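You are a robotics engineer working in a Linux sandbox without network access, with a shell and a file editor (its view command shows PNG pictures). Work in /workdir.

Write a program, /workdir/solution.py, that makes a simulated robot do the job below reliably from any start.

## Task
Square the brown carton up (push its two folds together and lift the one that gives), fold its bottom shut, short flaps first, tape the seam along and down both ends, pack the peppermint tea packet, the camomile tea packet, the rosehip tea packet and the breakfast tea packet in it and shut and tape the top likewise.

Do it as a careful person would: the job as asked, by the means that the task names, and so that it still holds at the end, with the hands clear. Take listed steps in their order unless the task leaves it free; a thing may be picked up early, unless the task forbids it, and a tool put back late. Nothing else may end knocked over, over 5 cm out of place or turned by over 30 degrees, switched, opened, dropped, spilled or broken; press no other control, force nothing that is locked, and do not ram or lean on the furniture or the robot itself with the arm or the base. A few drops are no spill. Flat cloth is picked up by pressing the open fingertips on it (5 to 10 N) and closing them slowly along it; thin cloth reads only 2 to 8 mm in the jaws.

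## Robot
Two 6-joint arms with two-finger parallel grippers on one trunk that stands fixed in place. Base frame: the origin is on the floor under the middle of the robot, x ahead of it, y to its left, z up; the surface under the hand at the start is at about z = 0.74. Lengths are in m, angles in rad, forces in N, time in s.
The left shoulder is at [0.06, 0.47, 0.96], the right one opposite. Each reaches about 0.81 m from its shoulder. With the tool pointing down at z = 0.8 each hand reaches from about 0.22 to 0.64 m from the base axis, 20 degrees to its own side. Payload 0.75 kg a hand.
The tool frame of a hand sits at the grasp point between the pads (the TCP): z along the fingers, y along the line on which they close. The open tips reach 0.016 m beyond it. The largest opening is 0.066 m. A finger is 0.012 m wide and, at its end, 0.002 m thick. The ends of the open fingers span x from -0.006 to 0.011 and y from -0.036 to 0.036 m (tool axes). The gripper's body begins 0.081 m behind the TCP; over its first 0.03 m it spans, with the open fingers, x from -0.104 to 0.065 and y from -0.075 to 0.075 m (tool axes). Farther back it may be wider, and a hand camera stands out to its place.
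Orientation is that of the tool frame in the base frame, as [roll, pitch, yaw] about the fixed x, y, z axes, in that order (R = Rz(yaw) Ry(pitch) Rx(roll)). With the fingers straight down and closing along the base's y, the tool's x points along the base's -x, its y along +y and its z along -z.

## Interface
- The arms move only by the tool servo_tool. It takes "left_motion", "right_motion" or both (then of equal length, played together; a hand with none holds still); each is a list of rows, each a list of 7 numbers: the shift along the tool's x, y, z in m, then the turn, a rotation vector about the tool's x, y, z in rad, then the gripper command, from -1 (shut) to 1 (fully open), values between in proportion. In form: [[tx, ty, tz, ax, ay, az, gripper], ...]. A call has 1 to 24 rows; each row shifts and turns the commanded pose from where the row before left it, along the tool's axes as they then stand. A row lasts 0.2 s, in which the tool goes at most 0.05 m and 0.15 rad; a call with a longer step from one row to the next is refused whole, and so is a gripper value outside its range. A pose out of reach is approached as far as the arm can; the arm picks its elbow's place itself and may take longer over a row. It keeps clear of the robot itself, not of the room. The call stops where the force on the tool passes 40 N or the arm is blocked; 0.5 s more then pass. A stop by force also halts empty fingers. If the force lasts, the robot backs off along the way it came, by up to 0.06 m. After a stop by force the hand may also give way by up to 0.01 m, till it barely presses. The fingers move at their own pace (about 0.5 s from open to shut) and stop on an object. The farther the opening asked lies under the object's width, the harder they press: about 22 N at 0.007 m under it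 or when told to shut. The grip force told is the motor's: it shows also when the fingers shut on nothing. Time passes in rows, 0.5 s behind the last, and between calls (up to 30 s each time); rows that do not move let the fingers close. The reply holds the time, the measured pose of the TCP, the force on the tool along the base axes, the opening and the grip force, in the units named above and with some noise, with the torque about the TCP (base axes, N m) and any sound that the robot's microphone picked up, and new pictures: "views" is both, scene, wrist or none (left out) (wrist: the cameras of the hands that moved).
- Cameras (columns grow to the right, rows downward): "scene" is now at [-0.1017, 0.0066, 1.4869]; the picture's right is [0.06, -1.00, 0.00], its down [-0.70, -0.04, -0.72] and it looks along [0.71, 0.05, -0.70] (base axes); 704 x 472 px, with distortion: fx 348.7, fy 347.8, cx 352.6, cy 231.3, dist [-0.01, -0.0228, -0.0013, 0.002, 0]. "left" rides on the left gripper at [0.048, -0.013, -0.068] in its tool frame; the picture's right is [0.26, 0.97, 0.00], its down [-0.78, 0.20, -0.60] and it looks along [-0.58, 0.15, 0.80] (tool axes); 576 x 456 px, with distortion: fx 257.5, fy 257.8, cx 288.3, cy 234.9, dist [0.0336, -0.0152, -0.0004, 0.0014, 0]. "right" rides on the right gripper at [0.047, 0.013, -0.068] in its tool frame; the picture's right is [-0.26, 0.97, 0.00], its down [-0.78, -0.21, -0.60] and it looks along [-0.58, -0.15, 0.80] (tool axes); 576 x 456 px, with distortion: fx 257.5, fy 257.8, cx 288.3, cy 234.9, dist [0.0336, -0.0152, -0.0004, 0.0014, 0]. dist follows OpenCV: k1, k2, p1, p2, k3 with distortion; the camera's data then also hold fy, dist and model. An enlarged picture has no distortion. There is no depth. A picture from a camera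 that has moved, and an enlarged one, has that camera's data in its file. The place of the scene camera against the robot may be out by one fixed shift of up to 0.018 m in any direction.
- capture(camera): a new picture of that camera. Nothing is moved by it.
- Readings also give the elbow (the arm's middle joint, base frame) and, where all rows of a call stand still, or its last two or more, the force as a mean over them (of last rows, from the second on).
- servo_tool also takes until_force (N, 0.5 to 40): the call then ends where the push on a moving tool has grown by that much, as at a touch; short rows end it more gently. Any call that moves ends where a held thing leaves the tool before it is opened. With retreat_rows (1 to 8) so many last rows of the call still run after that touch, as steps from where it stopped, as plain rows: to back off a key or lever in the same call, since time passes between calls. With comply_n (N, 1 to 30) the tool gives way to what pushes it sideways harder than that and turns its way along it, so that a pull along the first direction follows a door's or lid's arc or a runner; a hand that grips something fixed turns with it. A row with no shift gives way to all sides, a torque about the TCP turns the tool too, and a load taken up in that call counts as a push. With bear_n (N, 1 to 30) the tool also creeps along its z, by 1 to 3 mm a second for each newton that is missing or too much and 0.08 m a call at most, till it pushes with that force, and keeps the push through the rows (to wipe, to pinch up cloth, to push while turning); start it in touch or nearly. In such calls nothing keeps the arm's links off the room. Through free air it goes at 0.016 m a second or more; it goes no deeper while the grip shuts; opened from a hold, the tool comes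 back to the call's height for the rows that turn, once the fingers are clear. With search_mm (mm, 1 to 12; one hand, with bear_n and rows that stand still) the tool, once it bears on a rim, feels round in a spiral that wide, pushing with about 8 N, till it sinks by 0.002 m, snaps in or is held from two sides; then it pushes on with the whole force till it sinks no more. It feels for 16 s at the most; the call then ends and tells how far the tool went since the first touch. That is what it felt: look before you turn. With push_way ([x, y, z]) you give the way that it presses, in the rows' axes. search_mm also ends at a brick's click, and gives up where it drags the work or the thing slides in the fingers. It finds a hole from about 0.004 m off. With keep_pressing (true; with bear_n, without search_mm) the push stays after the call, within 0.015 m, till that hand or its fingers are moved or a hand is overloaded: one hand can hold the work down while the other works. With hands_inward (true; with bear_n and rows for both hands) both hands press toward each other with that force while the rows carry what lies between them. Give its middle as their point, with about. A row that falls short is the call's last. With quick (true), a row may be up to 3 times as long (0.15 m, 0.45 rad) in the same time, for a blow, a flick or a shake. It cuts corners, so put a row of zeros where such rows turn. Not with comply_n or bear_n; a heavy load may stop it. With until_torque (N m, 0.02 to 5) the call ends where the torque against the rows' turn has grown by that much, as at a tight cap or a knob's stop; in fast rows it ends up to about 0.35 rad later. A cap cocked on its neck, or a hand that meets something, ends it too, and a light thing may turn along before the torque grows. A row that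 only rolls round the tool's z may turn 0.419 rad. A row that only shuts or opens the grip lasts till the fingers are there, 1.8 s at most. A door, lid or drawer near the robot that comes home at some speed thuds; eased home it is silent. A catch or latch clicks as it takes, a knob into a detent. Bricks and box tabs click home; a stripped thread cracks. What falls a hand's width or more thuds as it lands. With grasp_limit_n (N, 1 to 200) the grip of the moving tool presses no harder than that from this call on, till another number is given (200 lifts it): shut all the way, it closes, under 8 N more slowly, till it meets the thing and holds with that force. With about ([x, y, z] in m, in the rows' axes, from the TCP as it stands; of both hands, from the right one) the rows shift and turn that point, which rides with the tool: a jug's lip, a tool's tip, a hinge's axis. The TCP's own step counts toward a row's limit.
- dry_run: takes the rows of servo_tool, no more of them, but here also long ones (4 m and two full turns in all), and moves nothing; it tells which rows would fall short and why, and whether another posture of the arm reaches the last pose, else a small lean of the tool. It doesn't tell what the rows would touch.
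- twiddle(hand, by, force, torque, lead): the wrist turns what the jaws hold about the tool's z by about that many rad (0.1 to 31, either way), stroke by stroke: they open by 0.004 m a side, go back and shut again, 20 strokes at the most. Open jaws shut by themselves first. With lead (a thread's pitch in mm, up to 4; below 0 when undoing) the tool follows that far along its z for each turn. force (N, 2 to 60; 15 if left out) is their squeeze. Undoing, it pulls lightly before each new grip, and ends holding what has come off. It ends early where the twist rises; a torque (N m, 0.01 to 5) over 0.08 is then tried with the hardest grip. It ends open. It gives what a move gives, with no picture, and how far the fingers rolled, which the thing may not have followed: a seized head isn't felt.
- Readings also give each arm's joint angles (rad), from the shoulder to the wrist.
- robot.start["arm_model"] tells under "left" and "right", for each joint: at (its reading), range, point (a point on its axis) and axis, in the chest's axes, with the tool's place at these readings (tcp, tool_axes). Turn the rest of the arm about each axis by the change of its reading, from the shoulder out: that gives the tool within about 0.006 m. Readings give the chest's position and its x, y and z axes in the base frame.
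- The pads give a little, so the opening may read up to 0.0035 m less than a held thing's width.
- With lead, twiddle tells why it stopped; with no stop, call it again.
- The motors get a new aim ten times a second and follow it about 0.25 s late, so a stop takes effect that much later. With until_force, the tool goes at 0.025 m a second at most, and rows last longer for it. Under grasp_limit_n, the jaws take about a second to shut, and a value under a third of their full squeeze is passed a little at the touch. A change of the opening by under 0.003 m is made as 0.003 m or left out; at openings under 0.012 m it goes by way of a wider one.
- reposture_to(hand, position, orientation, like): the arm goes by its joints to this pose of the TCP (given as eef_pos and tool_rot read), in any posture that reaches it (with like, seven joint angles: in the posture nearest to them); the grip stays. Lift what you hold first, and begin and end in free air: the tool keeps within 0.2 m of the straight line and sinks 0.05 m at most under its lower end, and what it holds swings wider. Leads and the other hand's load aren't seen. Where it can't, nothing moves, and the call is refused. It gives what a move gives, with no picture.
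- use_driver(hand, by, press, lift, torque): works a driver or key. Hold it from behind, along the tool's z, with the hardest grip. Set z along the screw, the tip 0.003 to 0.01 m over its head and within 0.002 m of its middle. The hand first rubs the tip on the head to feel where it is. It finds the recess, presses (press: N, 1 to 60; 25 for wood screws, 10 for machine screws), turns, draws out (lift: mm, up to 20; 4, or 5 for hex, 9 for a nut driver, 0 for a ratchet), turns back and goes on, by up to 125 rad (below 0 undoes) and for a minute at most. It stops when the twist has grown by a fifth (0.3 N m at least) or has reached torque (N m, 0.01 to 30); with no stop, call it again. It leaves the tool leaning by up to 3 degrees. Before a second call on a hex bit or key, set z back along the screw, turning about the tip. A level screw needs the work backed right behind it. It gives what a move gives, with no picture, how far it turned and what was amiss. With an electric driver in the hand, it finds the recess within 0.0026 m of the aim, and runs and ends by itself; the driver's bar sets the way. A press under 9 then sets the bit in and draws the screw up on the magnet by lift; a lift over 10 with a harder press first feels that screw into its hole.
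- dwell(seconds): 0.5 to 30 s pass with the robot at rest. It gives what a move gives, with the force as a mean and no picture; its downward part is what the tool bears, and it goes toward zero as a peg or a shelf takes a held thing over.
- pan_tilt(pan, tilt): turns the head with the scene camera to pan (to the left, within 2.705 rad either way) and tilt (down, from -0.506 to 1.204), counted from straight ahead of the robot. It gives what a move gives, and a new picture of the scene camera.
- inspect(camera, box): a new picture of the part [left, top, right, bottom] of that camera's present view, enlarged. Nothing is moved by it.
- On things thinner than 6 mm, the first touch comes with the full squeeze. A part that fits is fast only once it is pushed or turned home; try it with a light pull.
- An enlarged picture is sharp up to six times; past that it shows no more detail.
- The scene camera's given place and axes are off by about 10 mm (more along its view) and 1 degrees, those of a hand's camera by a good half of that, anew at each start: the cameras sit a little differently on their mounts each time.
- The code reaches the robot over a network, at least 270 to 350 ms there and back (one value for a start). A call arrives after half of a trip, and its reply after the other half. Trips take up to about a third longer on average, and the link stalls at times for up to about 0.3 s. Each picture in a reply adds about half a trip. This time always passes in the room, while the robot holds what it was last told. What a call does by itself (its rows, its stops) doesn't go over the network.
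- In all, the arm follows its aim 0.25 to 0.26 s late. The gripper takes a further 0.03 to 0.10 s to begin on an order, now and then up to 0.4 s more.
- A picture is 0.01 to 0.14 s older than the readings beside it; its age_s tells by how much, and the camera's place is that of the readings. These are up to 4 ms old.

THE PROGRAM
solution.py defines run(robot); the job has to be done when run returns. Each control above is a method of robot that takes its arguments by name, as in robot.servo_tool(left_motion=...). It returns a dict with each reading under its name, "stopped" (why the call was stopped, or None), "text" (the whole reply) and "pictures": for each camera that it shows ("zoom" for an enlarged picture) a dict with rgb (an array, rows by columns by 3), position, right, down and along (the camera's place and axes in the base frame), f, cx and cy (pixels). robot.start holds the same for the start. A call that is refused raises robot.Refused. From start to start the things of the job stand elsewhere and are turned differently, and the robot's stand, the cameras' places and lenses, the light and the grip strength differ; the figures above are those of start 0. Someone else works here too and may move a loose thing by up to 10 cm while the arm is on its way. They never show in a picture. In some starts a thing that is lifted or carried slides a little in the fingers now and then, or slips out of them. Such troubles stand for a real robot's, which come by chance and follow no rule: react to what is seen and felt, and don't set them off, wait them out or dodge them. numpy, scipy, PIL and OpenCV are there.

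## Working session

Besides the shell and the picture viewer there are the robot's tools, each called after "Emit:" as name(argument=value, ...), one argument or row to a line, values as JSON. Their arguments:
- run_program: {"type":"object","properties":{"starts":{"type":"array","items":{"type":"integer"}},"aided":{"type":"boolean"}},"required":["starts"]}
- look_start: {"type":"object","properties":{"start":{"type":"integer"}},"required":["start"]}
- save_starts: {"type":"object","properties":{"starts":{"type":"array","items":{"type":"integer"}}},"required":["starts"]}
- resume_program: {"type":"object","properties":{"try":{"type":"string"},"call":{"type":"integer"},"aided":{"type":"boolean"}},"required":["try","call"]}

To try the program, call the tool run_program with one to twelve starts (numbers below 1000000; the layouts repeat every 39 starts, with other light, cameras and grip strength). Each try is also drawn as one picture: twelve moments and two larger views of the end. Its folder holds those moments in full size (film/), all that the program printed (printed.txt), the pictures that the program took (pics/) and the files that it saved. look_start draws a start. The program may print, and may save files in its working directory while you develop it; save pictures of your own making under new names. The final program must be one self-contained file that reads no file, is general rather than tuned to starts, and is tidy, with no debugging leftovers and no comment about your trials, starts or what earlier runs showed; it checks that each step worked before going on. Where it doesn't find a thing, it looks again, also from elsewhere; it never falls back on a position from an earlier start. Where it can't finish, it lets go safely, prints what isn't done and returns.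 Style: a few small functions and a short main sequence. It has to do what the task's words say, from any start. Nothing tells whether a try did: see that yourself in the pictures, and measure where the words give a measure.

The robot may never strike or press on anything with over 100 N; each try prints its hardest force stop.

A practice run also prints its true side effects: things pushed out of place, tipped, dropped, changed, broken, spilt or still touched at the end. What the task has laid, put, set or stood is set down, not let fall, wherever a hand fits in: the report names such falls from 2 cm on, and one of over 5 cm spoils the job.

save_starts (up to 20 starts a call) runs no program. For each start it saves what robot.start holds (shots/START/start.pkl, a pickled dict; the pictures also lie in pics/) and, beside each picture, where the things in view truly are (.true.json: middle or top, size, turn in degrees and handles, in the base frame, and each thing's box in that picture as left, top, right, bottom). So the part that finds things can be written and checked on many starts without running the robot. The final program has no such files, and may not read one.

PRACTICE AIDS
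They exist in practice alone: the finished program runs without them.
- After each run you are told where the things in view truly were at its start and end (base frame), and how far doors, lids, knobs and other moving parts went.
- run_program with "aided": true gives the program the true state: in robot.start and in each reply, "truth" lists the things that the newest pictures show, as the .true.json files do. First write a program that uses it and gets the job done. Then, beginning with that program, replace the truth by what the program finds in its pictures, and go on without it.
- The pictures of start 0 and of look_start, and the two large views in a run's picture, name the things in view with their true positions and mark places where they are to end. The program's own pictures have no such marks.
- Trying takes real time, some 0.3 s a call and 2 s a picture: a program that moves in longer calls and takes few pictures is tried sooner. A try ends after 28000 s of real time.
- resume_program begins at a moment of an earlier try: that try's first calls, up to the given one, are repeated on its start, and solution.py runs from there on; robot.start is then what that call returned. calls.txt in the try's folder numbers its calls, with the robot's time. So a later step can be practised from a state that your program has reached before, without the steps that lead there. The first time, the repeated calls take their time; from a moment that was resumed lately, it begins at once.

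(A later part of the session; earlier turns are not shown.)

View /tmp/m.png

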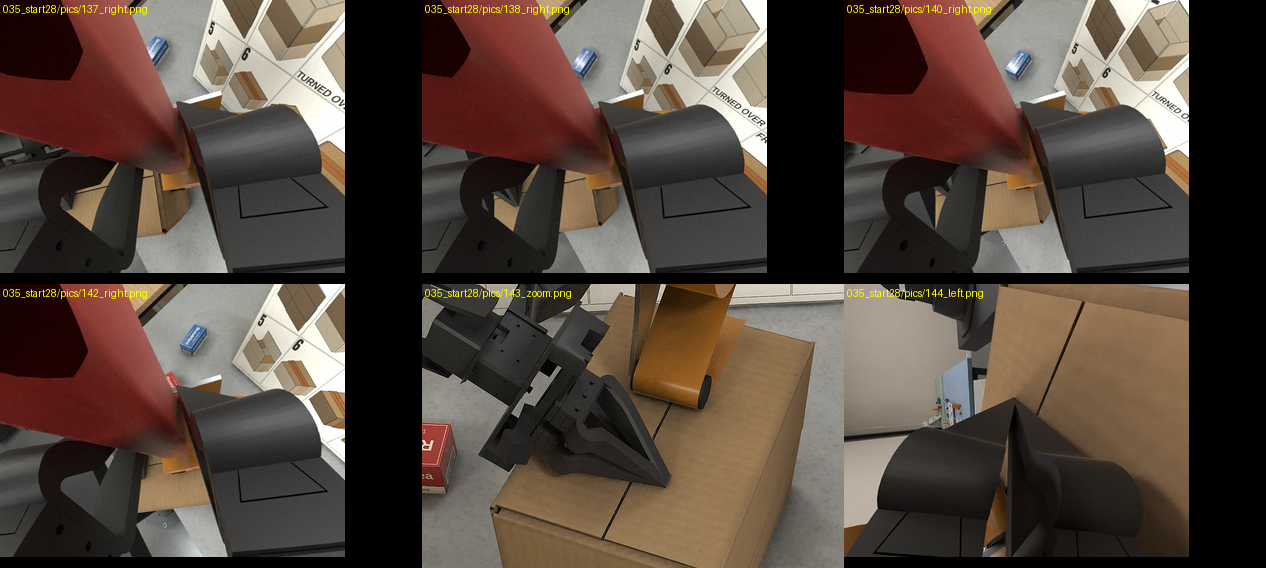

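```bash
cd /workdir && ls . src dev tools && ls runs | tail -5
```

```text
.:
__pycache__
dev
pics
runs
shots
solution.py
src
start0
tools

dev:
ba.py
ba2.py
calib_study.py
chk.py
dbg.py
e1.py
e2.py
e3.py
e4.py
e5.py
e6.py
e7.py
e8.py
e9.py
f1.py
f2.py
f3.py
f4.py
f5.py
f6.py
f7.py
fr.py
fr2.py
fr3.py
g1.py
g2.py
gshape.py
h1.py
h2.py
h3.py
h4.py
hlib.py
kin.py
lib0.py
loc16.pkl
loc28.pkl
loc5.pkl
scan1.py
scan2.py
shapes.py

src:
a_base.py
b_rig.py

tools:
b.sh
cam.py
l.sh
last.sh
mk.sh
mock.py
mont.py
p.sh
031_start28
032_start28
033_start28
034_start28
035_start28
```

```bash
cd /workdir && cat src/a_base.py src/b_rig.py
```

```text
"""Squares up a flat carton, shuts and tapes its bottom, packs four tea packets, shuts and tapes its top."""
from collections import namedtuple

import cv2
import numpy as np
from scipy.optimize import least_squares
from scipy.spatial.transform import Rotation

X, Y, Z = np.eye(3)
TABLE = 0.74


class Trouble(Exception):
    """A step did not work."""


# ---------------------------------------------------------------- poses (4 x 4 matrices)

def unit(v):
    return np.asarray(v, float) / np.linalg.norm(v)


def pose(place=(0, 0, 0), axes=np.eye(3)):
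    T = np.eye(4)
    T[:3, :3], T[:3, 3] = axes, place
    return T


def shift(x=0.0, y=0.0, z=0.0):
    return pose((x, y, z))


def turn(axis, degrees):
    return pose(axes=Rotation.from_rotvec(unit(axis) * np.radians(degrees)).as_matrix())


def from_six(v):
    return pose(v[:3], Rotation.from_rotvec(v[3:6]).as_matrix())


def to_six(T):
    return np.r_[T[:3, 3], Rotation.from_matrix(T[:3, :3]).as_rotvec()]


def inv(T):
    return pose(-T[:3, :3].T @ T[:3, 3], T[:3, :3].T)


def apply(T, points):
    return np.asarray(points) @ T[:3, :3].T + T[:3, 3]


def between(A, B, part):
    return A @ from_six(to_six(inv(A) @ B) * part)


def pointing(place, along, closing):
    """Hand pose with the fingers along one direction, closing as nearly as they can along another."""
    z = unit(along)
    y = unit(closing - z * (z @ closing))
    return pose(place, np.c_[np.cross(y, z), y, z])


def lean(toward, degrees):
    """The downward direction, tilted toward a level one."""
    return unit(toward) * np.sin(np.radians(degrees)) - Z * np.cos(np.radians(degrees))


def heading(degrees):
    return turn(Z, degrees)[:3, 0]


def yaw_of(T):
    return np.degrees(np.arctan2(T[1, 0], T[0, 0]))


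# ---------------------------------------------------------------- arms

LINKS = np.array([[0, 0, 0], [0.0596, 0, 0.3], [0, 0, 0.2], [0, 0, 0.1], [0, 0, 0.1048], [0, 0, 0.095]])
MASSES = np.array([0, 0.8, 0.5, 0.4, 0.55, 0.2])
LOWEST = np.array([-3.054, -1.815, 0.035, -3.054, -1.833, -3.054])
HIGHEST = np.array([3.054, 1.222, 3.107, 3.054, 2.199, 3.054])
STIFFNESS = np.array([85, 280, 250, 48, 72, 10.0])        # N m per rad
SAG = np.radians([0, 0.148, 0.15, 1.2, 0.45, 0])          # rad per N m of the arm's own weight
FRICTION = np.radians([0.25, 0.5, 0.43, 0.15, 0.1, 0.38])  # rad by which a joint trails its command
TIPS = shift(z=0.016)
SHUT, OPEN = -1.0, 1.0

# A goal of the arm's working frame, with the gripper command and the force to be put on the world there.
Goal = namedtuple("Goal", "pose grip push", defaults=(None, (0, 0, 0)))


def spin(axis, angle):
    c, s = np.cos(angle), np.sin(angle)
    return np.array([[c, 0, s], [0, 1, 0], [-s, 0, c]] if axis == 1 else [[c, -s, 0], [s, c, 0], [0, 0, 1]])


class Arm:
    """Kinematics of one arm, the errors of its joint readings, and what it was last told."""

    def __init__(self, name, side):
        self.name, self.side = name, side
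        self.shoulder = np.array([0.06, 0.47 * side, 0.96])
        self.offsets = np.zeros(6)      # true joint angles less the readings
        self.mount = None               # the camera in the tool frame
        self.frame = TIPS               # the working frame in the tool frame
        self.load = (0.0, np.zeros(3))  # weight held, and its middle in the working frame
        self.joints = self.aim = None
        self.grip, self.push, self.drift, self.trim = OPEN, np.zeros(3), np.zeros(6), np.zeros(6)

    def chain(self, q):
        place, axes, points, hinges = self.shoulder, np.eye(3), [], []
        for axis, angle, link in zip((2, 1, 1, 2, 1, 2), q, LINKS):
            sign = 1 if axis == 1 else -self.side
            points.append(place)
            hinges.append(sign * axes[:, axis])
            axes = axes @ spin(axis, sign * angle)
            place = place + axes @ link
        return pose(place, axes), np.array(points), np.array(hinges)

    def tool(self, q):
        return self.chain(q)[0]

    def postures(self, T):
        """The joint angles, within their limits, that put the working frame at T."""
        T = T @ inv(self.frame)
        wrist = T[:3, 3] - T[:3, 2] * LINKS[4:, 2].sum() - self.shoulder
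        upper, crank, fore = np.linalg.norm(LINKS[1]), np.arctan2(*LINKS[1, ::2]), LINKS[2:4, 2].sum()
        cosine = (wrist @ wrist - upper ** 2 - fore ** 2) / (2 * upper * fore)
        if abs(cosine) > 0.985:
            return []
        bend, swing = np.arccos(cosine), np.arctan2(wrist[1], wrist[0])
        lift = np.arctan2(np.hypot(*wrist[:2]), wrist[2]) - np.arctan2(fore * np.sin(bend), upper + fore * cosine)
        M = (spin(2, swing) @ spin(1, lift + bend)).T @ T[:3, :3]
        found = [np.array([-self.side * swing, lift - crank, bend + crank,
                           -self.side * np.arctan2(f * M[1, 2], f * M[0, 2]), f * np.arccos(np.clip(M[2, 2], -1, 1)),
                           -self.side * np.arctan2(f * M[2, 1], -f * M[2, 0])]) for f in (1, -1)]
        return [q for q in found if np.all(q - self.offsets > LOWEST + 0.04) and np.all(q - self.offsets < HIGHEST - 0.04)]

    def nearest(self, T, q):
        found = self.postures(T)
        if not found:
            raise Trouble(f"the {self.name} arm does not reach {T[:3, 3].round(3)}")
        return min(found, key=lambda other: np.abs(other - q).max())

    def command(self, q, push, drift):
        """The joint command under which the soft arm rests at q."""
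        T, points, hinges = self.chain(q)
        work = T @ self.frame
        middles = (points + np.r_[points[1:], [T[:3, 3]]]) / 2
        own = [hinges[j] @ np.cross(MASSES[j:] @ (middles[j:] - points[j]), -9.81 * Z) for j in range(6)]
        moments = np.cross(work[:3, 3] - points, push) + np.cross(apply(work, self.load[1]) - points, self.load[0] * Z)
        return q - self.offsets + (moments * hinges).sum(1) / STIFFNESS - SAG * own + FRICTION * drift + self.trim

    @property
    def goal(self):
        return self.tool(self.joints) @ self.frame


class Rig:
    """The robot, moved in true coordinates."""

    def __init__(self, robot):
        self.robot, self.reply = robot, robot.start
        self.left, self.right = self.arms = Arm("left", 1), Arm("right", -1)
        for arm in self.arms:
            self.adopt(arm)

    def call(self, control, **arguments):
        try:
            reply = getattr(self.robot, control)(**arguments)
        except self.robot.Refused as refusal:
            raise Trouble(f"{control} was refused: {refusal}")
        if "left_eef_pos" in reply:
            self.reply = reply
        return reply

    def readings(self, arm):
        return np.delete(self.reply[arm.name + "_joint angles"], 2)

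    def where(self, arm):
        return arm.tool(self.readings(arm) + arm.offsets) @ arm.frame

    def width(self, arm):
        return self.reply[arm.name + "_width"]

    def adopt(self, arm):
        """Go on from where the arm stands."""
        arm.joints, arm.aim = self.readings(arm) + arm.offsets, arm.tool(self.readings(arm))
        arm.push, arm.trim = np.zeros(3), np.zeros(6)

    def swing(self, arm, T, like=None):
        """Go to T by the joints, through free air."""
        q = arm.nearest(T, arm.joints if like is None else like)
        arm.drift, arm.push, arm.trim = np.sign(q - arm.joints), np.zeros(3), np.zeros(6)
        command = arm.command(q, arm.push, arm.drift)
        aim = arm.tool(command)
        reply = self.call("reposture_to", hand=arm.name, position=aim[:3, 3].tolist(), like=np.insert(command, 2, 0).tolist(),
                          orientation=Rotation.from_matrix(aim[:3, :3]).as_euler("xyz").tolist())
        arm.joints, arm.aim = q, aim
        self.check(reply)

    def check(self, reply):
        if reply["stopped"]:
            for arm in self.arms:
                self.adopt(arm)
            raise Trouble(f"a move was stopped: {reply['stopped']}")

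    def go(self, arm, *goals, **options):
        return self.move({arm: goals}, **options)

    def move(self, paths, speed=0.2, rate=0.65, rest=0, views="none"):
        """Lead the working frames in straight lines through their goals, the arms keeping step."""
        samples = sample_paths(paths, speed * 0.2, rate * 0.2)
        states = {arm: joint_path(arm, goals) for arm, goals in samples.items()}
        rows = {arm: [] for arm in paths}
        for k in range(len(next(iter(samples.values())))):
            aims = {}
            for arm in paths:
                _, arm.grip, arm.push = samples[arm][k]
                arm.joints, arm.drift = states[arm][k]
                aims[arm] = arm.tool(arm.command(arm.joints, arm.push, arm.drift))
            count = max(steps_needed(arm.aim, aims[arm], 0.049, 0.147) for arm in paths)
            for arm in paths:
                stops = [between(arm.aim, aims[arm], i / count) for i in range(count + 1)]
                rows[arm] += [[*to_six(inv(A) @ B).tolist(), float(arm.grip)] for A, B in zip(stops, stops[1:])]
                arm.aim = aims[arm]
        for arm in paths:
            rows[arm] += [[0, 0, 0, 0, 0, 0, float(arm.grip)]] * rest
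        total = len(rows[arm])
        for k in range(0, total, 24):
            reply = self.call("servo_tool", views=views if k + 24 >= total else "none",
                              **{arm.name + "_motion": rows[arm][k:k + 24] for arm in paths})
            self.check(reply)
        return reply

    def settle(self, *arms):
        """Take out what the arms, in free air, still miss of their goals."""
        for arm in arms:
            miss = arm.joints - self.readings(arm) - arm.offsets
            back = (miss * arm.drift < 0) & (np.abs(miss) > 0.002)
            arm.trim, arm.drift = arm.trim + miss, np.where(back, -arm.drift, arm.drift)
        self.move({arm: [Goal(arm.goal, push=arm.push)] for arm in arms})


def steps_needed(A, B, step, angle):
    change = to_six(inv(A) @ B)
    return max(1, int(np.ceil(max(np.linalg.norm(change[:3]) / step, np.linalg.norm(change[3:]) / angle))))


def sample_paths(paths, step, angle):
    """Cut each arm's list of goals into equally many short steps."""
    last = {arm: Goal(arm.goal, arm.grip, arm.push) for arm in paths}
    samples = {arm: [] for arm in paths}
    for goals in zip(*paths.values()):
        goals = {arm: goal if isinstance(goal, Goal) else Goal(goal) for arm, goal in zip(paths, goals)}
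        count = max(max(steps_needed(last[arm].pose @ inv(arm.frame), goal.pose @ inv(arm.frame), step, angle),
                        int(np.linalg.norm(np.subtract(goal.push, last[arm].push)) / 3)) for arm, goal in goals.items())
        for arm, goal in goals.items():
            A, grip, push = last[arm]
            samples[arm] += [Goal(between(A, goal.pose, part), grip if goal.grip is None else goal.grip,
                                  push + np.subtract(goal.push, push) * part) for part in np.arange(1, count + 1) / count]
            last[arm] = samples[arm][-1]
    return samples


def joint_path(arm, goals):
    """Joint angles along the goals, each with the way that the joints last moved."""
    q, drift, states = arm.joints, arm.drift, []
    for goal in goals:
        new = arm.nearest(goal.pose, q)
        if np.abs(new - q).max() > 0.7:
            raise Trouble(f"the {arm.name} wrist would have to flip over at {goal.pose[:3, 3].round(3)}")
        q, drift = new, np.clip(drift + (new - q) / 0.001, -1, 1)
        states.append((q, drift))
    return states


def best_path(arm, choices):
    """Of several lists of poses, the one that the arm follows most easily, and the posture to begin it in."""
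    rated = []
    for poses in choices:
        dense = [between(A, B, part) for A, B in zip(poses, poses[1:] + poses[-1:])
                 for part in np.linspace(0, 1, steps_needed(A, B, 0.04, 0.13), endpoint=False)]
        for first in arm.postures(poses[0]):
            path = [first]
            try:
                for T in dense:
                    path.append(arm.nearest(T, path[-1]))
            except Trouble:
                continue
            jump, path = np.abs(np.diff(path, axis=0)).max(), np.array(path)
            room = min((path - LOWEST).min(), (HIGHEST - path).min(), 0.3)
            if jump < 0.6:
                rated.append((room - jump - 0.1 * np.abs(path[:, 3]).max(), poses, first))
    if not rated:
        raise Trouble(f"the {arm.name} arm finds no way to {choices[0][-1][:3, 3].round(3)}")
    return max(rated, key=lambda entry: entry[0])[1:]
```

```bash
cd /workdir && cat dev/dbg.py dev/hlib.py dev/h4.py; cat tools/b.sh tools/l.sh tools/p.sh
```

```text
# ---- development only
import pickle, os, time, builtins
_LOG=open('log.txt','a')
def print(*a):
    _LOG.write(' '.join(map(str,a))+'\n'); _LOG.flush()
np.set_printoptions(precision=3,suppress=True,linewidth=200)
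A=lambda *a: np.array(a,float)
OFFS={28:([.05,.06,.13,-4.02,.9,.84],[2.14,.31,-.07,-3.04,-4.89,2.1])}
_Rig=Rig
class Rig(_Rig):
    def __init__(s,robot,resume=None):
        s.n=0; s.T={}; s.new={}; s.k={}; s.rec=[]
        _Rig.__init__(s,robot); s.note(robot.start)
        if resume:
            st=pickle.load(open(f'/workdir/runs/{resume[0]}/st{resume[1]}.pkl','rb')); s.n=resume[1]
            for arm,d in zip(s.arms,st['arms']): arm.__dict__.update(d)
            s.T={**st['T'],**s.T}
            for k,v in st['rig'].items(): setattr(s,k,v)
    def note(s,r):
        if r.get('truth'): s.new={t['name']:t for t in r['truth']}; s.T.update(s.new)
    def mark(s,tag=''):
        skip=('robot','reply','left','right','arms','n','T','new','rec')
        pickle.dump(dict(arms=[a.__dict__ for a in s.arms],T=s.T,rig={k:v for k,v in s.__dict__.items() if k not in skip}),open(f'st{s.n}.pkl','wb'))
        pickle.dump(s.rec,open('rec.pkl','wb'))
        print(f'=== MARK {s.n} t={s.reply["t"]}',tag)
    def call(s,control,**k):
        r=_Rig.call(s,control,**k); s.n+=1; s.note(r)
        extra=[l for l in r['text'].split('\n') if l and not l.startswith(('t:','left_','right_','chest','head','left joints','right joints'))]
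        if extra and control in('servo_tool','reposture_to'): print(f'   [{s.n}] >>',[e[:260] for e in extra])
        return r
    def move(s,paths,**k):
        r=_Rig.move(s,paths,**k)
        for a in paths: s.rec.append(dict(h=a.name,n=s.n,qc=a.command(a.joints,a.push,a.drift),q=s.readings(a),off=a.offsets,drift=a.drift,push=a.push,load=a.load,frame=a.frame,F=r[a.name+'_contact_force'],M=r[a.name+'_moment']))
        return r
    def show(s,tag,*arms):
        c=s.new.get('brown carton',{})
        out=[f'[{s.n}] {tag} box',c.get('centre'),c.get('yaw'),c.get('tilt'),' '.join(''.join(w[0] for w in n.split()[2:4])+f":{t['now']:.0f}" for n,t in sorted(s.new.items()) if 'now' in t)]
        for a in arms:
            W=s.where(a); G=a.goal
            out+=[f"| {a.name[0]} {(W[:3,3]*1000).round(0)} e={((W-G)[:3,3]*1000).round(1)} r={np.degrees(to_six(W@inv(G))[3:]).round(1)} F={s.reply[a.name+'_contact_force']} w={s.width(a)*1000:.1f}"]
        print(*out)
    def zoom(s,P,half=0.22):
        c=s.k.get('scene')
        if c is None: c=s.k['scene']=dict(s.call('capture',camera='scene')['pictures']['scene'],rgb=None)
        d=np.array(P)-c['position']; z=d@c['along']; u=c['cx']+c['f']*(d@c['right'])/z; v=c['cy']+c['f']*(d@c['down'])/z
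        k=half*c['f']/z; kv=k*472/704; u=np.clip(u,k,704-k); v=np.clip(v,kv,472-kv)
        return s.call('inspect',camera='scene',box=[int(u-k),int(v-kv),int(u+k),int(v+kv)])['pictures']['zoom']
def gun_true(g):
    t=g.T['red tape gun']; return pose(t['centre'])@turn(Z,t['yaw'])
ROLLER=shift(0.1415,-0.0505)
def gunpose(P,travel,tilt):
    d=heading(travel); return pose(P,np.c_[-Z,-d,np.cross(Z,d)])@turn(Z,tilt)
def gun_show(g,tag):
    t=g.new.get('red tape gun',{}); W=g.where(g.right)@inv(ROLLER)
    if t: print('   gun: centre in model frame',(apply(inv(W),t['centre'])*1000).round(1),'handle',(apply(inv(W),t['handles'][0])*1000-A(-93.5,-16.5,0)).round(1) if 'handles' in t else '',t['size'],{k:v for k,v in t.items() if k not in('name','centre','size','yaw','tilt','foot_top_z','handles')},[n for n in g.new if not n.startswith('brown') and 'packet' not in n])
    g.show(tag,g.right)
TF=shift(.08,.2)@turn(Z,1.15)@shift(-.08,-.2)
def gun_true(g):
    t=g.T['red tape gun']; return TF@pose(t['centre'])@turn(Z,t['yaw'])
def part(g,n): return apply(TF,g.T[('brown carton '+n).strip()]['centre'])
def parts(g): print('   ',{n[13:]:(apply(TF,t['centre'])*1000).round().astype(int).tolist() for n,t in g.new.items() if n.startswith('brown') and 'centre' in t})
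def gun_show(g,tag):
    t=g.new.get('red tape gun',{}); W=inv(TF)@g.where(g.right)@inv(ROLLER)
    if t: print('   gun: c',(apply(inv(W),t['centre'])*1000).round(1),'h',(apply(inv(W),t['handles'][0])*1000-A(-93.5,-16.5,0)).round(1) if 'handles' in t else '',t['size'],{k:v for k,v in t.items() if k not in('name','centre','size','yaw','tilt','foot_top_z','handles')},[n for n in g.new if not n.startswith('brown') and 'packet' not in n and n!='red tape gun'])
    g.show(tag,g.right)
def box_true(g,rim,guess):
    if MOCK: return shift(*guess[:2],rim)@turn(Z,guess[2])
    l,r=part(g,'left wall'),part(g,'right wall'); d=(l-r)*np.sign((l-r)@heading(guess[2]))
    return pose([*((l+r)/2)[:2],rim])@turn(Z,np.degrees(np.arctan2(d[1],d[0])))
def arc(Hg,d,a,r): return Hg+r*(Z*np.cos(np.radians(a))+d*np.sin(np.radians(a)))
MOCK=False
def force(g,a):
    q=g.readings(a); qc=a.command(a.joints,a.push,a.drift); q0=a.command(q+a.offsets,np.zeros(3),a.drift)
    T,P,H=a.chain(q+a.offsets); J=np.cross(H,(T@a.frame)[:3,3]-P); w=1/(STIFFNESS*FRICTION)
    return np.linalg.lstsq(J*w[:,None],STIFFNESS*(qc-q0)*w,rcond=None)[0]
def fresh(robot):
    g=Rig(robot)
    for a,o in zip(g.arms,OFFS[28]): a.offsets=np.radians(o); g.adopt(a)
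    g.k['scene']=dict(g.call('pan_tilt',pan=-0.12,tilt=0.85)['pictures']['scene'],rgb=None)
    return g
def expect(*a): pass
def choose(a,choices):
    ps=[[x.pose if isinstance(x,Goal) else x for x in c] for c in choices]; p,q=best_path(a,ps)
    i=[k for k,x in enumerate(ps) if x is p][0]; print('   choice',a.name,i,q); return choices[i],q
def hinge(B,yaw,along=0):
    """frame on a hinge: x inward, z up"""
    return B@turn(Z,yaw+180)@(shift(-.1115,along,0) if yaw%180==0 else shift(-.076,along,.004))
def on_edge(H,t,lam,skew,s,up=0,o=0.016):
    return H@shift(z=up)@turn(Y,t)@shift(z=0.076)@turn(Y,65-lam-t)@turn(Z,skew)@pointing((0,0,0),lean(X,65),s*Z)@shift(0,s*(0.002+0.466*o),o)
def on_face(H,t,r,axes,up=0): return pose(apply(H@turn(Y,t),(-0.003,0,r))+Z*up,axes[:3,:3])
def edge_force(H,t,M): return (H@turn(Y,t))[:3,:3]@A(M/0.076*min(1,t/10),0,-min(7,M/0.076/np.tan(np.radians(max(t,1)))))
def edge_fold(H,ts,skew,s,M,drop=0.27):
    return [Goal(on_edge(H,0,70,skew,s,0.04)),Goal(on_edge(H,0,70,skew,s,0.01))]+[Goal(on_edge(H,t,70-drop*t,skew,s),push=edge_force(H,t,M)) for t in ts]
def transfer(g,S0,S1,rim=0.912):
    R=g.right; B=box_true(g,rim,S0)
    T=B@pointing([0,-0.076,-0.009],-Z,Y); E=shift(S1[0],S1[1],rim)@turn(Z,S1[2])@inv(B)@T
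    p,q=choose(R,[[W@turn(Z,r) for W in (shift(z=0.11)@T,T,shift(z=0.015)@T,shift(z=0.015)@E,shift(z=0.002)@E,shift(z=0.11)@E)] for r in (0,180)])
    g.swing(R,p[0],q); g.go(R,Goal(p[0],-0.1),rest=1); g.go(R,p[1],speed=0.08); g.go(R,Goal(p[1],SHUT),rest=2); g.show('grip',R)
    g.go(R,*p[2:5],speed=0.08,rate=0.5); g.go(R,Goal(p[4],-0.2),rest=2); g.go(R,p[5],views='scene'); g.show('yawed',R)
def sane(g):
    for a in g.arms:
        if np.linalg.norm((g.where(a)-a.goal)[:3,3])>0.014: raise Trouble('hand off its goal')
    if not MOCK and abs(g.T['brown carton']['tilt']-90)>6: g.zoom(A(0.38,-0.06,0.9)); raise Trouble('box tilted')
def guarded(f):
    def run(robot):
        try: f(robot)
        except Trouble as e:
            print('TROUBLE',e)
            if MOCK: raise
    return run
def gp(B,x,z,t): return B@turn(Z,180)@pose((x,0,z),np.c_[-Z,-X,Y])@turn(Z,t)
def sweep(g,a,T,like,**k):
    q=a.nearest(T,like); n=int(np.abs(q-a.joints).max()/0.1)+2
    g.go(a,*[a.tool(v)@a.frame for v in np.linspace(a.joints,q,n)[1:]],**k)
@guarded
def run(robot):
    g=Rig(robot,('033_start28',89)); L,R=g.arms; S=(0.38,-0.057,-28)
    B=box_true(g,0.9138,S); d=-B[:3,0]; g.k['B']=B
    g.T['red tape gun']={'centre':[0.576,-0.466,0.769],'yaw':10}
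    G=gun_true(g); H=pointing([-0.034,-0.0165,-0.022],lean(X,35),Y); T=G@H
    p,q=choose(R,[[shift(z=0.15)@T,T]])
    g.go(R,shift(0,-0.12,0.03)@R.goal); g.swing(R,p[0],q); g.go(R,Goal(shift(z=0.08)@T,0.3)); g.go(R,T,speed=0.06)
    g.go(R,Goal(T,SHUT),rest=3); H=pointing([-0.037,-0.0165,-0.021],lean(X,37),Y)
    R.frame=TIPS@inv(H)@ROLLER; R.load=(4.4,A(-0.115,0.05,0))
    g.go(R,shift(z=0.12)@R.goal,shift(-0.08,0,0.2)@R.goal,speed=0.08); gun_show(g,'lifted')
    p,q=choose(R,[[gp(B,-.15,0.0,-5),gp(B,-.125,-.05,-5),gp(B,-.125,.012,-5),gp(B,0.05,.012,-5)]]); print(R.joints)
    sweep(g,R,shift(-0.0,-0.2,0)@p[0],q); print(R.joints); g.go(R,p[0],gp(B,-0.145,-0.045,-5),speed=0.1); gun_show(g,'upright'); print(R.joints); g.mark()
    g.go(R,Goal(gp(B,-0.1253,-0.045,-5),push=d*3),speed=0.03,views='wrist'); gun_show(g,f'press {force(g,R).round(1)}')
    g.go(R,Goal(gp(B,-0.1253,-0.002,-5),push=d*3+Z*2),speed=0.03,views='wrist'); gun_show(g,f'up {force(g,R).round(1)}'); g.mark()
    g.go(R,Goal(gp(B,-0.122,0.012,-5),push=d*2+Z*3),speed=0.03); g.go(R,Goal(gp(B,-0.105,0.014,-5),push=d*2),speed=0.03,views='wrist'); gun_show(g,f'over {force(g,R).round(1)}')
    g.go(R,Goal(gp(B,-0.095,0.012,-5),push=d*2-Z*6),Goal(gp(B,-0.03,0.012,-5),push=d*2-Z*6),speed=0.03,views='wrist'); gun_show(g,f'along {force(g,R).round(1)}'); g.zoom(B[:3,3],0.15); g.call('capture',camera='left'); g.mark()
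#!/bin/bash
cd /workdir; cat src/a_base.py src/b_rig.py dev/dbg.py "$@" > solution.py && python3 tools/mock.py
#!/bin/bash
W=${W:-420} N=${N:-80} /workdir/tools/last.sh ${1:-3} ${2:-0.7} $3 | sed 's/ r=\[[^]]*\]//g; s/ .t:-\?[01] / /g; s/ .t:-\?[01] / /g; s/ w=0.0//g; s/ [br]w:[0-9]*//g; s/  */ /g; s/\. / /g; s/\[ /[/g'
#!/bin/bash
# p.sh n cols scale : log + montage of the last n non-scene pictures
cd /workdir; tools/l.sh; d=$(ls -d runs/* | tail -1); python3 tools/mont.py ${2:-3} ${3:-0.6} $(ls $d/pics/*.png | grep -v scene | tail -$1)
```

```bash
cd /workdir && ls runs/035_start28 runs/035_start28/pics runs/035_start28/film; cat runs/035_start28/log.txt | cut -c1-330; cat runs/035_start28/printed.txt | head -50; cat tools/mock.py
```

```text
runs/035_start28:
calls.txt
film
film.png
log.txt
pics
printed.txt
rec.pkl
solution.py
st100.pkl
st105.pkl
st98.pkl

runs/035_start28/film:
00_187s.png
01_187s.png
02_197s.png
03_197s.png
04_197s.png
05_209s.png
06_209s.png
07_220s.png
08_220s.png
09_220s.png
10_225s.png
11_225s.png

runs/035_start28/pics:
125_zoom.json
125_zoom.png
137_right.json
137_right.png
138_right.json
138_right.png
140_right.json
140_right.png
142_right.json
142_right.png
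143_zoom.json
143_zoom.png
144_left.json
144_left.png
   choice right 0 [-0.086  0.235  1.914  0.392  0.429 -0.592]
   gun: c [-2.   3.   2.5] h [-1.8  2.3  0.3] [0.307, 0.125, 0.058] {} []
[95] lifted box [0.416, 0.011, 0.864] 152.0 90 bb:90 bt:2 bw:90 fb:89 lb:90 lw:90 rb:90 rt:-0 rw:90 | r [ 664. -479.  962.] e=[ 2.7 -2.1 -0.2] r=[ 0.1 -0.  -0.1] F=[5.7, -0.8, -5.1] w=21.8
   choice right 0 [0.402 0.453 1.07  0.728 0.995 2.272]
[-0.109 -0.084  2.141  0.351  0.522 -0.559]
[-0.024  0.302  1.304  0.902  1.252  1.882]
   gun: c [ 3.3 -1.6 -0.4] h [ 2.9 -3.3 -1.9] [0.307, 0.125, 0.058] {} []
[98] upright box [0.416, 0.011, 0.864] 152.0 90 bb:90 bt:2 bw:90 fb:89 lb:90 lw:90 rb:90 rt:-0 rw:90 | r [ 517. -115.  878.] e=[2.1 0.7 9.1] r=[ 0.6 -1.1  0.1] F=[1.1, 0.0, -2.3] w=21.8
[0.41  0.445 1.233 0.803 0.877 2.146]
=== MARK 98 t=213.2 
   gun: c [ 2.1 -2.3 -1.7] h [ 2.2 -5.1 -2.9] [0.307, 0.125, 0.058] {} []
[99] press [-3.3  1.5 -5.2] box [0.416, 0.011, 0.864] 152.0 90 bb:90 bt:2 bw:90 fb:89 lb:90 lw:90 rb:90 rt:-0 rw:90 | r [ 497. -106.  866.] e=[-0.6  1.  -2.7] r=[ 0.8  1.4 -1.3] F=[12.2, 2.1, -2.8] w=21.8
   gun: c [ 1.7 -0.7 -1.3] h [ 3.3 -6.8 -2.4] [0.307, 0.125, 0.058] {} []
[100] up [-1.9  1.7 -2.3] box [0.416, 0.011, 0.864] 152.0 90 bb:90 bt:2 bw:90 fb:89 lb:90 lw:90 rb:90 rt:-0 rw:90 | r [ 493. -101.  913.] e=[-4.1  5.9  0.8] r=[ 1.1  2.  -1.5] F=[3.5, -2.6, -8.1] w=22.2
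=== MARK 100 t=217.4 
   [101] >> ['heard: rip']
   gun: c [ 4.4 -2.4 -2.8] h [ 4.7 -6.4 -2.6] [0.307, 0.125, 0.058] {} []
[102] over [-0.1  0.2 -2.6] box [0.416, 0.011, 0.864] 152.0 90 bb:90 bt:2 bw:90 fb:89 lb:90 lw:90 rb:90 rt:-0 rw:90 | r [470. -85. 933.] e=[-9.5 13.1  5.3] r=[ 1.6  1.8 -0.4] F=[9.6, 4.4, 1.0] w=21.8
   [103] >> ['heard: rip, rip']
   gun: c [ 3.2 -1.3 -2.7] h [ 4.2 -4.6 -2.7] [0.307, 0.125, 0.058] {} []
[103] along [ 0.1  1.7 -7.8] box [0.416, 0.011, 0.864] 152.0 90 bb:90 bt:2 bw:90 fb:90 lb:90 lw:90 rb:90 rt:-0 rw:90 | r [405. -58. 931.] e=[-7.   6.4  4.9] r=[0.8 0.8 0.3] F=[6.8, 3.0, 4.7] w=21.8
=== MARK 105 t=223.9 
import os,sys,builtins,traceback
os.makedirs('/tmp/mock',exist_ok=True); os.chdir('/tmp/mock'); open('log.txt','w')
exec(compile(open('/workdir/solution.py').read(),'/workdir/solution.py','exec')); exec(open('/workdir/dev/shapes.py').read())
class Fake:
    class Refused(Exception): pass
    def __init__(s):
        s.t=0; s.start=s.rep()
    def rep(s):
        pic=dict(position=np.array([-.1,0,1.5]),along=unit([1,0,-1]),right=-Y,down=unit([-1,0,-1]),f=350,cx=350,cy=230,rgb=None)
        d=dict(t=round(s.t),text='',stopped=None,pictures=dict(scene=pic,zoom=pic,left=pic,right=pic))
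        for h in('left','right'): d.update({h+'_joint angles':[.7,.2,0,1.5,0,1.4,.7],h+'_eef_pos':0,h+'_width':0.02,h+'_contact_force':[0,0,0],h+'_moment':[0,0,0]})
        return d
    def __getattr__(s,n):
        def f(**k):
            s.t+=1+0.2*len(k.get('left_motion',k.get('right_motion',[]))); return s.rep()
        return f
Rig.readings=lambda s,a:(np.array([.7,.2,1.5,0,1.4,.7]) if a.joints is None else a.joints-a.offsets)
_jp=joint_path; cur={}
def joint_path(a,goals):
    r=_jp(a,goals); cur[a]=[(q,g.grip) for (q,_),g in zip(r,goals)]; return r
def report(s,what):
    worst={}
    for k in range(max(map(len,cur.values()))):
        P={a:arm_pts(a,*(cur[a][k] if a in cur else (a.joints,a.grip))) for a in s.arms}
        d={'arms':gap(*P.values())}
        for a in cur: d.update({a.name[0]+'_'+n:v for n,v in room(P[a]).items()})
        for n,v in d.items(): worst[n]=min(worst.get(n,9),v)
    bad={n:round(v*1000) for n,v in worst.items() if v<(0.05 if n=='arms' else 0.0 if 'table' in n else 0.015)}
    for a in cur:
        Q=np.array([q for q,_ in cur[a]])
        if what=='move' and len(Q)>1 and np.abs(np.diff(Q,axis=0)).max()>0.35: bad[a.name[0]+'_jump']=np.abs(np.diff(Q,axis=0)).max().round(2)
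    if bad: builtins.print('line',[f.lineno for f in traceback.extract_stack() if f.filename.endswith('solution.py') and f.name not in('go','move','settle')],what,bad)
_mv=Rig.move
def mv(s,paths,**k):
    cur.clear(); r=_mv(s,paths,**k); report(s,'move'); return r
_sw=Rig.swing
def sw(s,a,*x,**k):
    q=a.joints; _sw(s,a,*x,**k); cur.clear(); cur[a]=[(v,a.grip) for v in np.linspace(q,a.joints,12)]; report(s,'swing')
Rig.move=mv; Rig.swing=sw; MOCK=True
try: run(Fake()); builtins.print('mock ok')
except Exception: builtins.print(''.join(l for l in traceback.format_exc().splitlines(True) if '^^' not in l)[-900:]); sys.exit(1)
```

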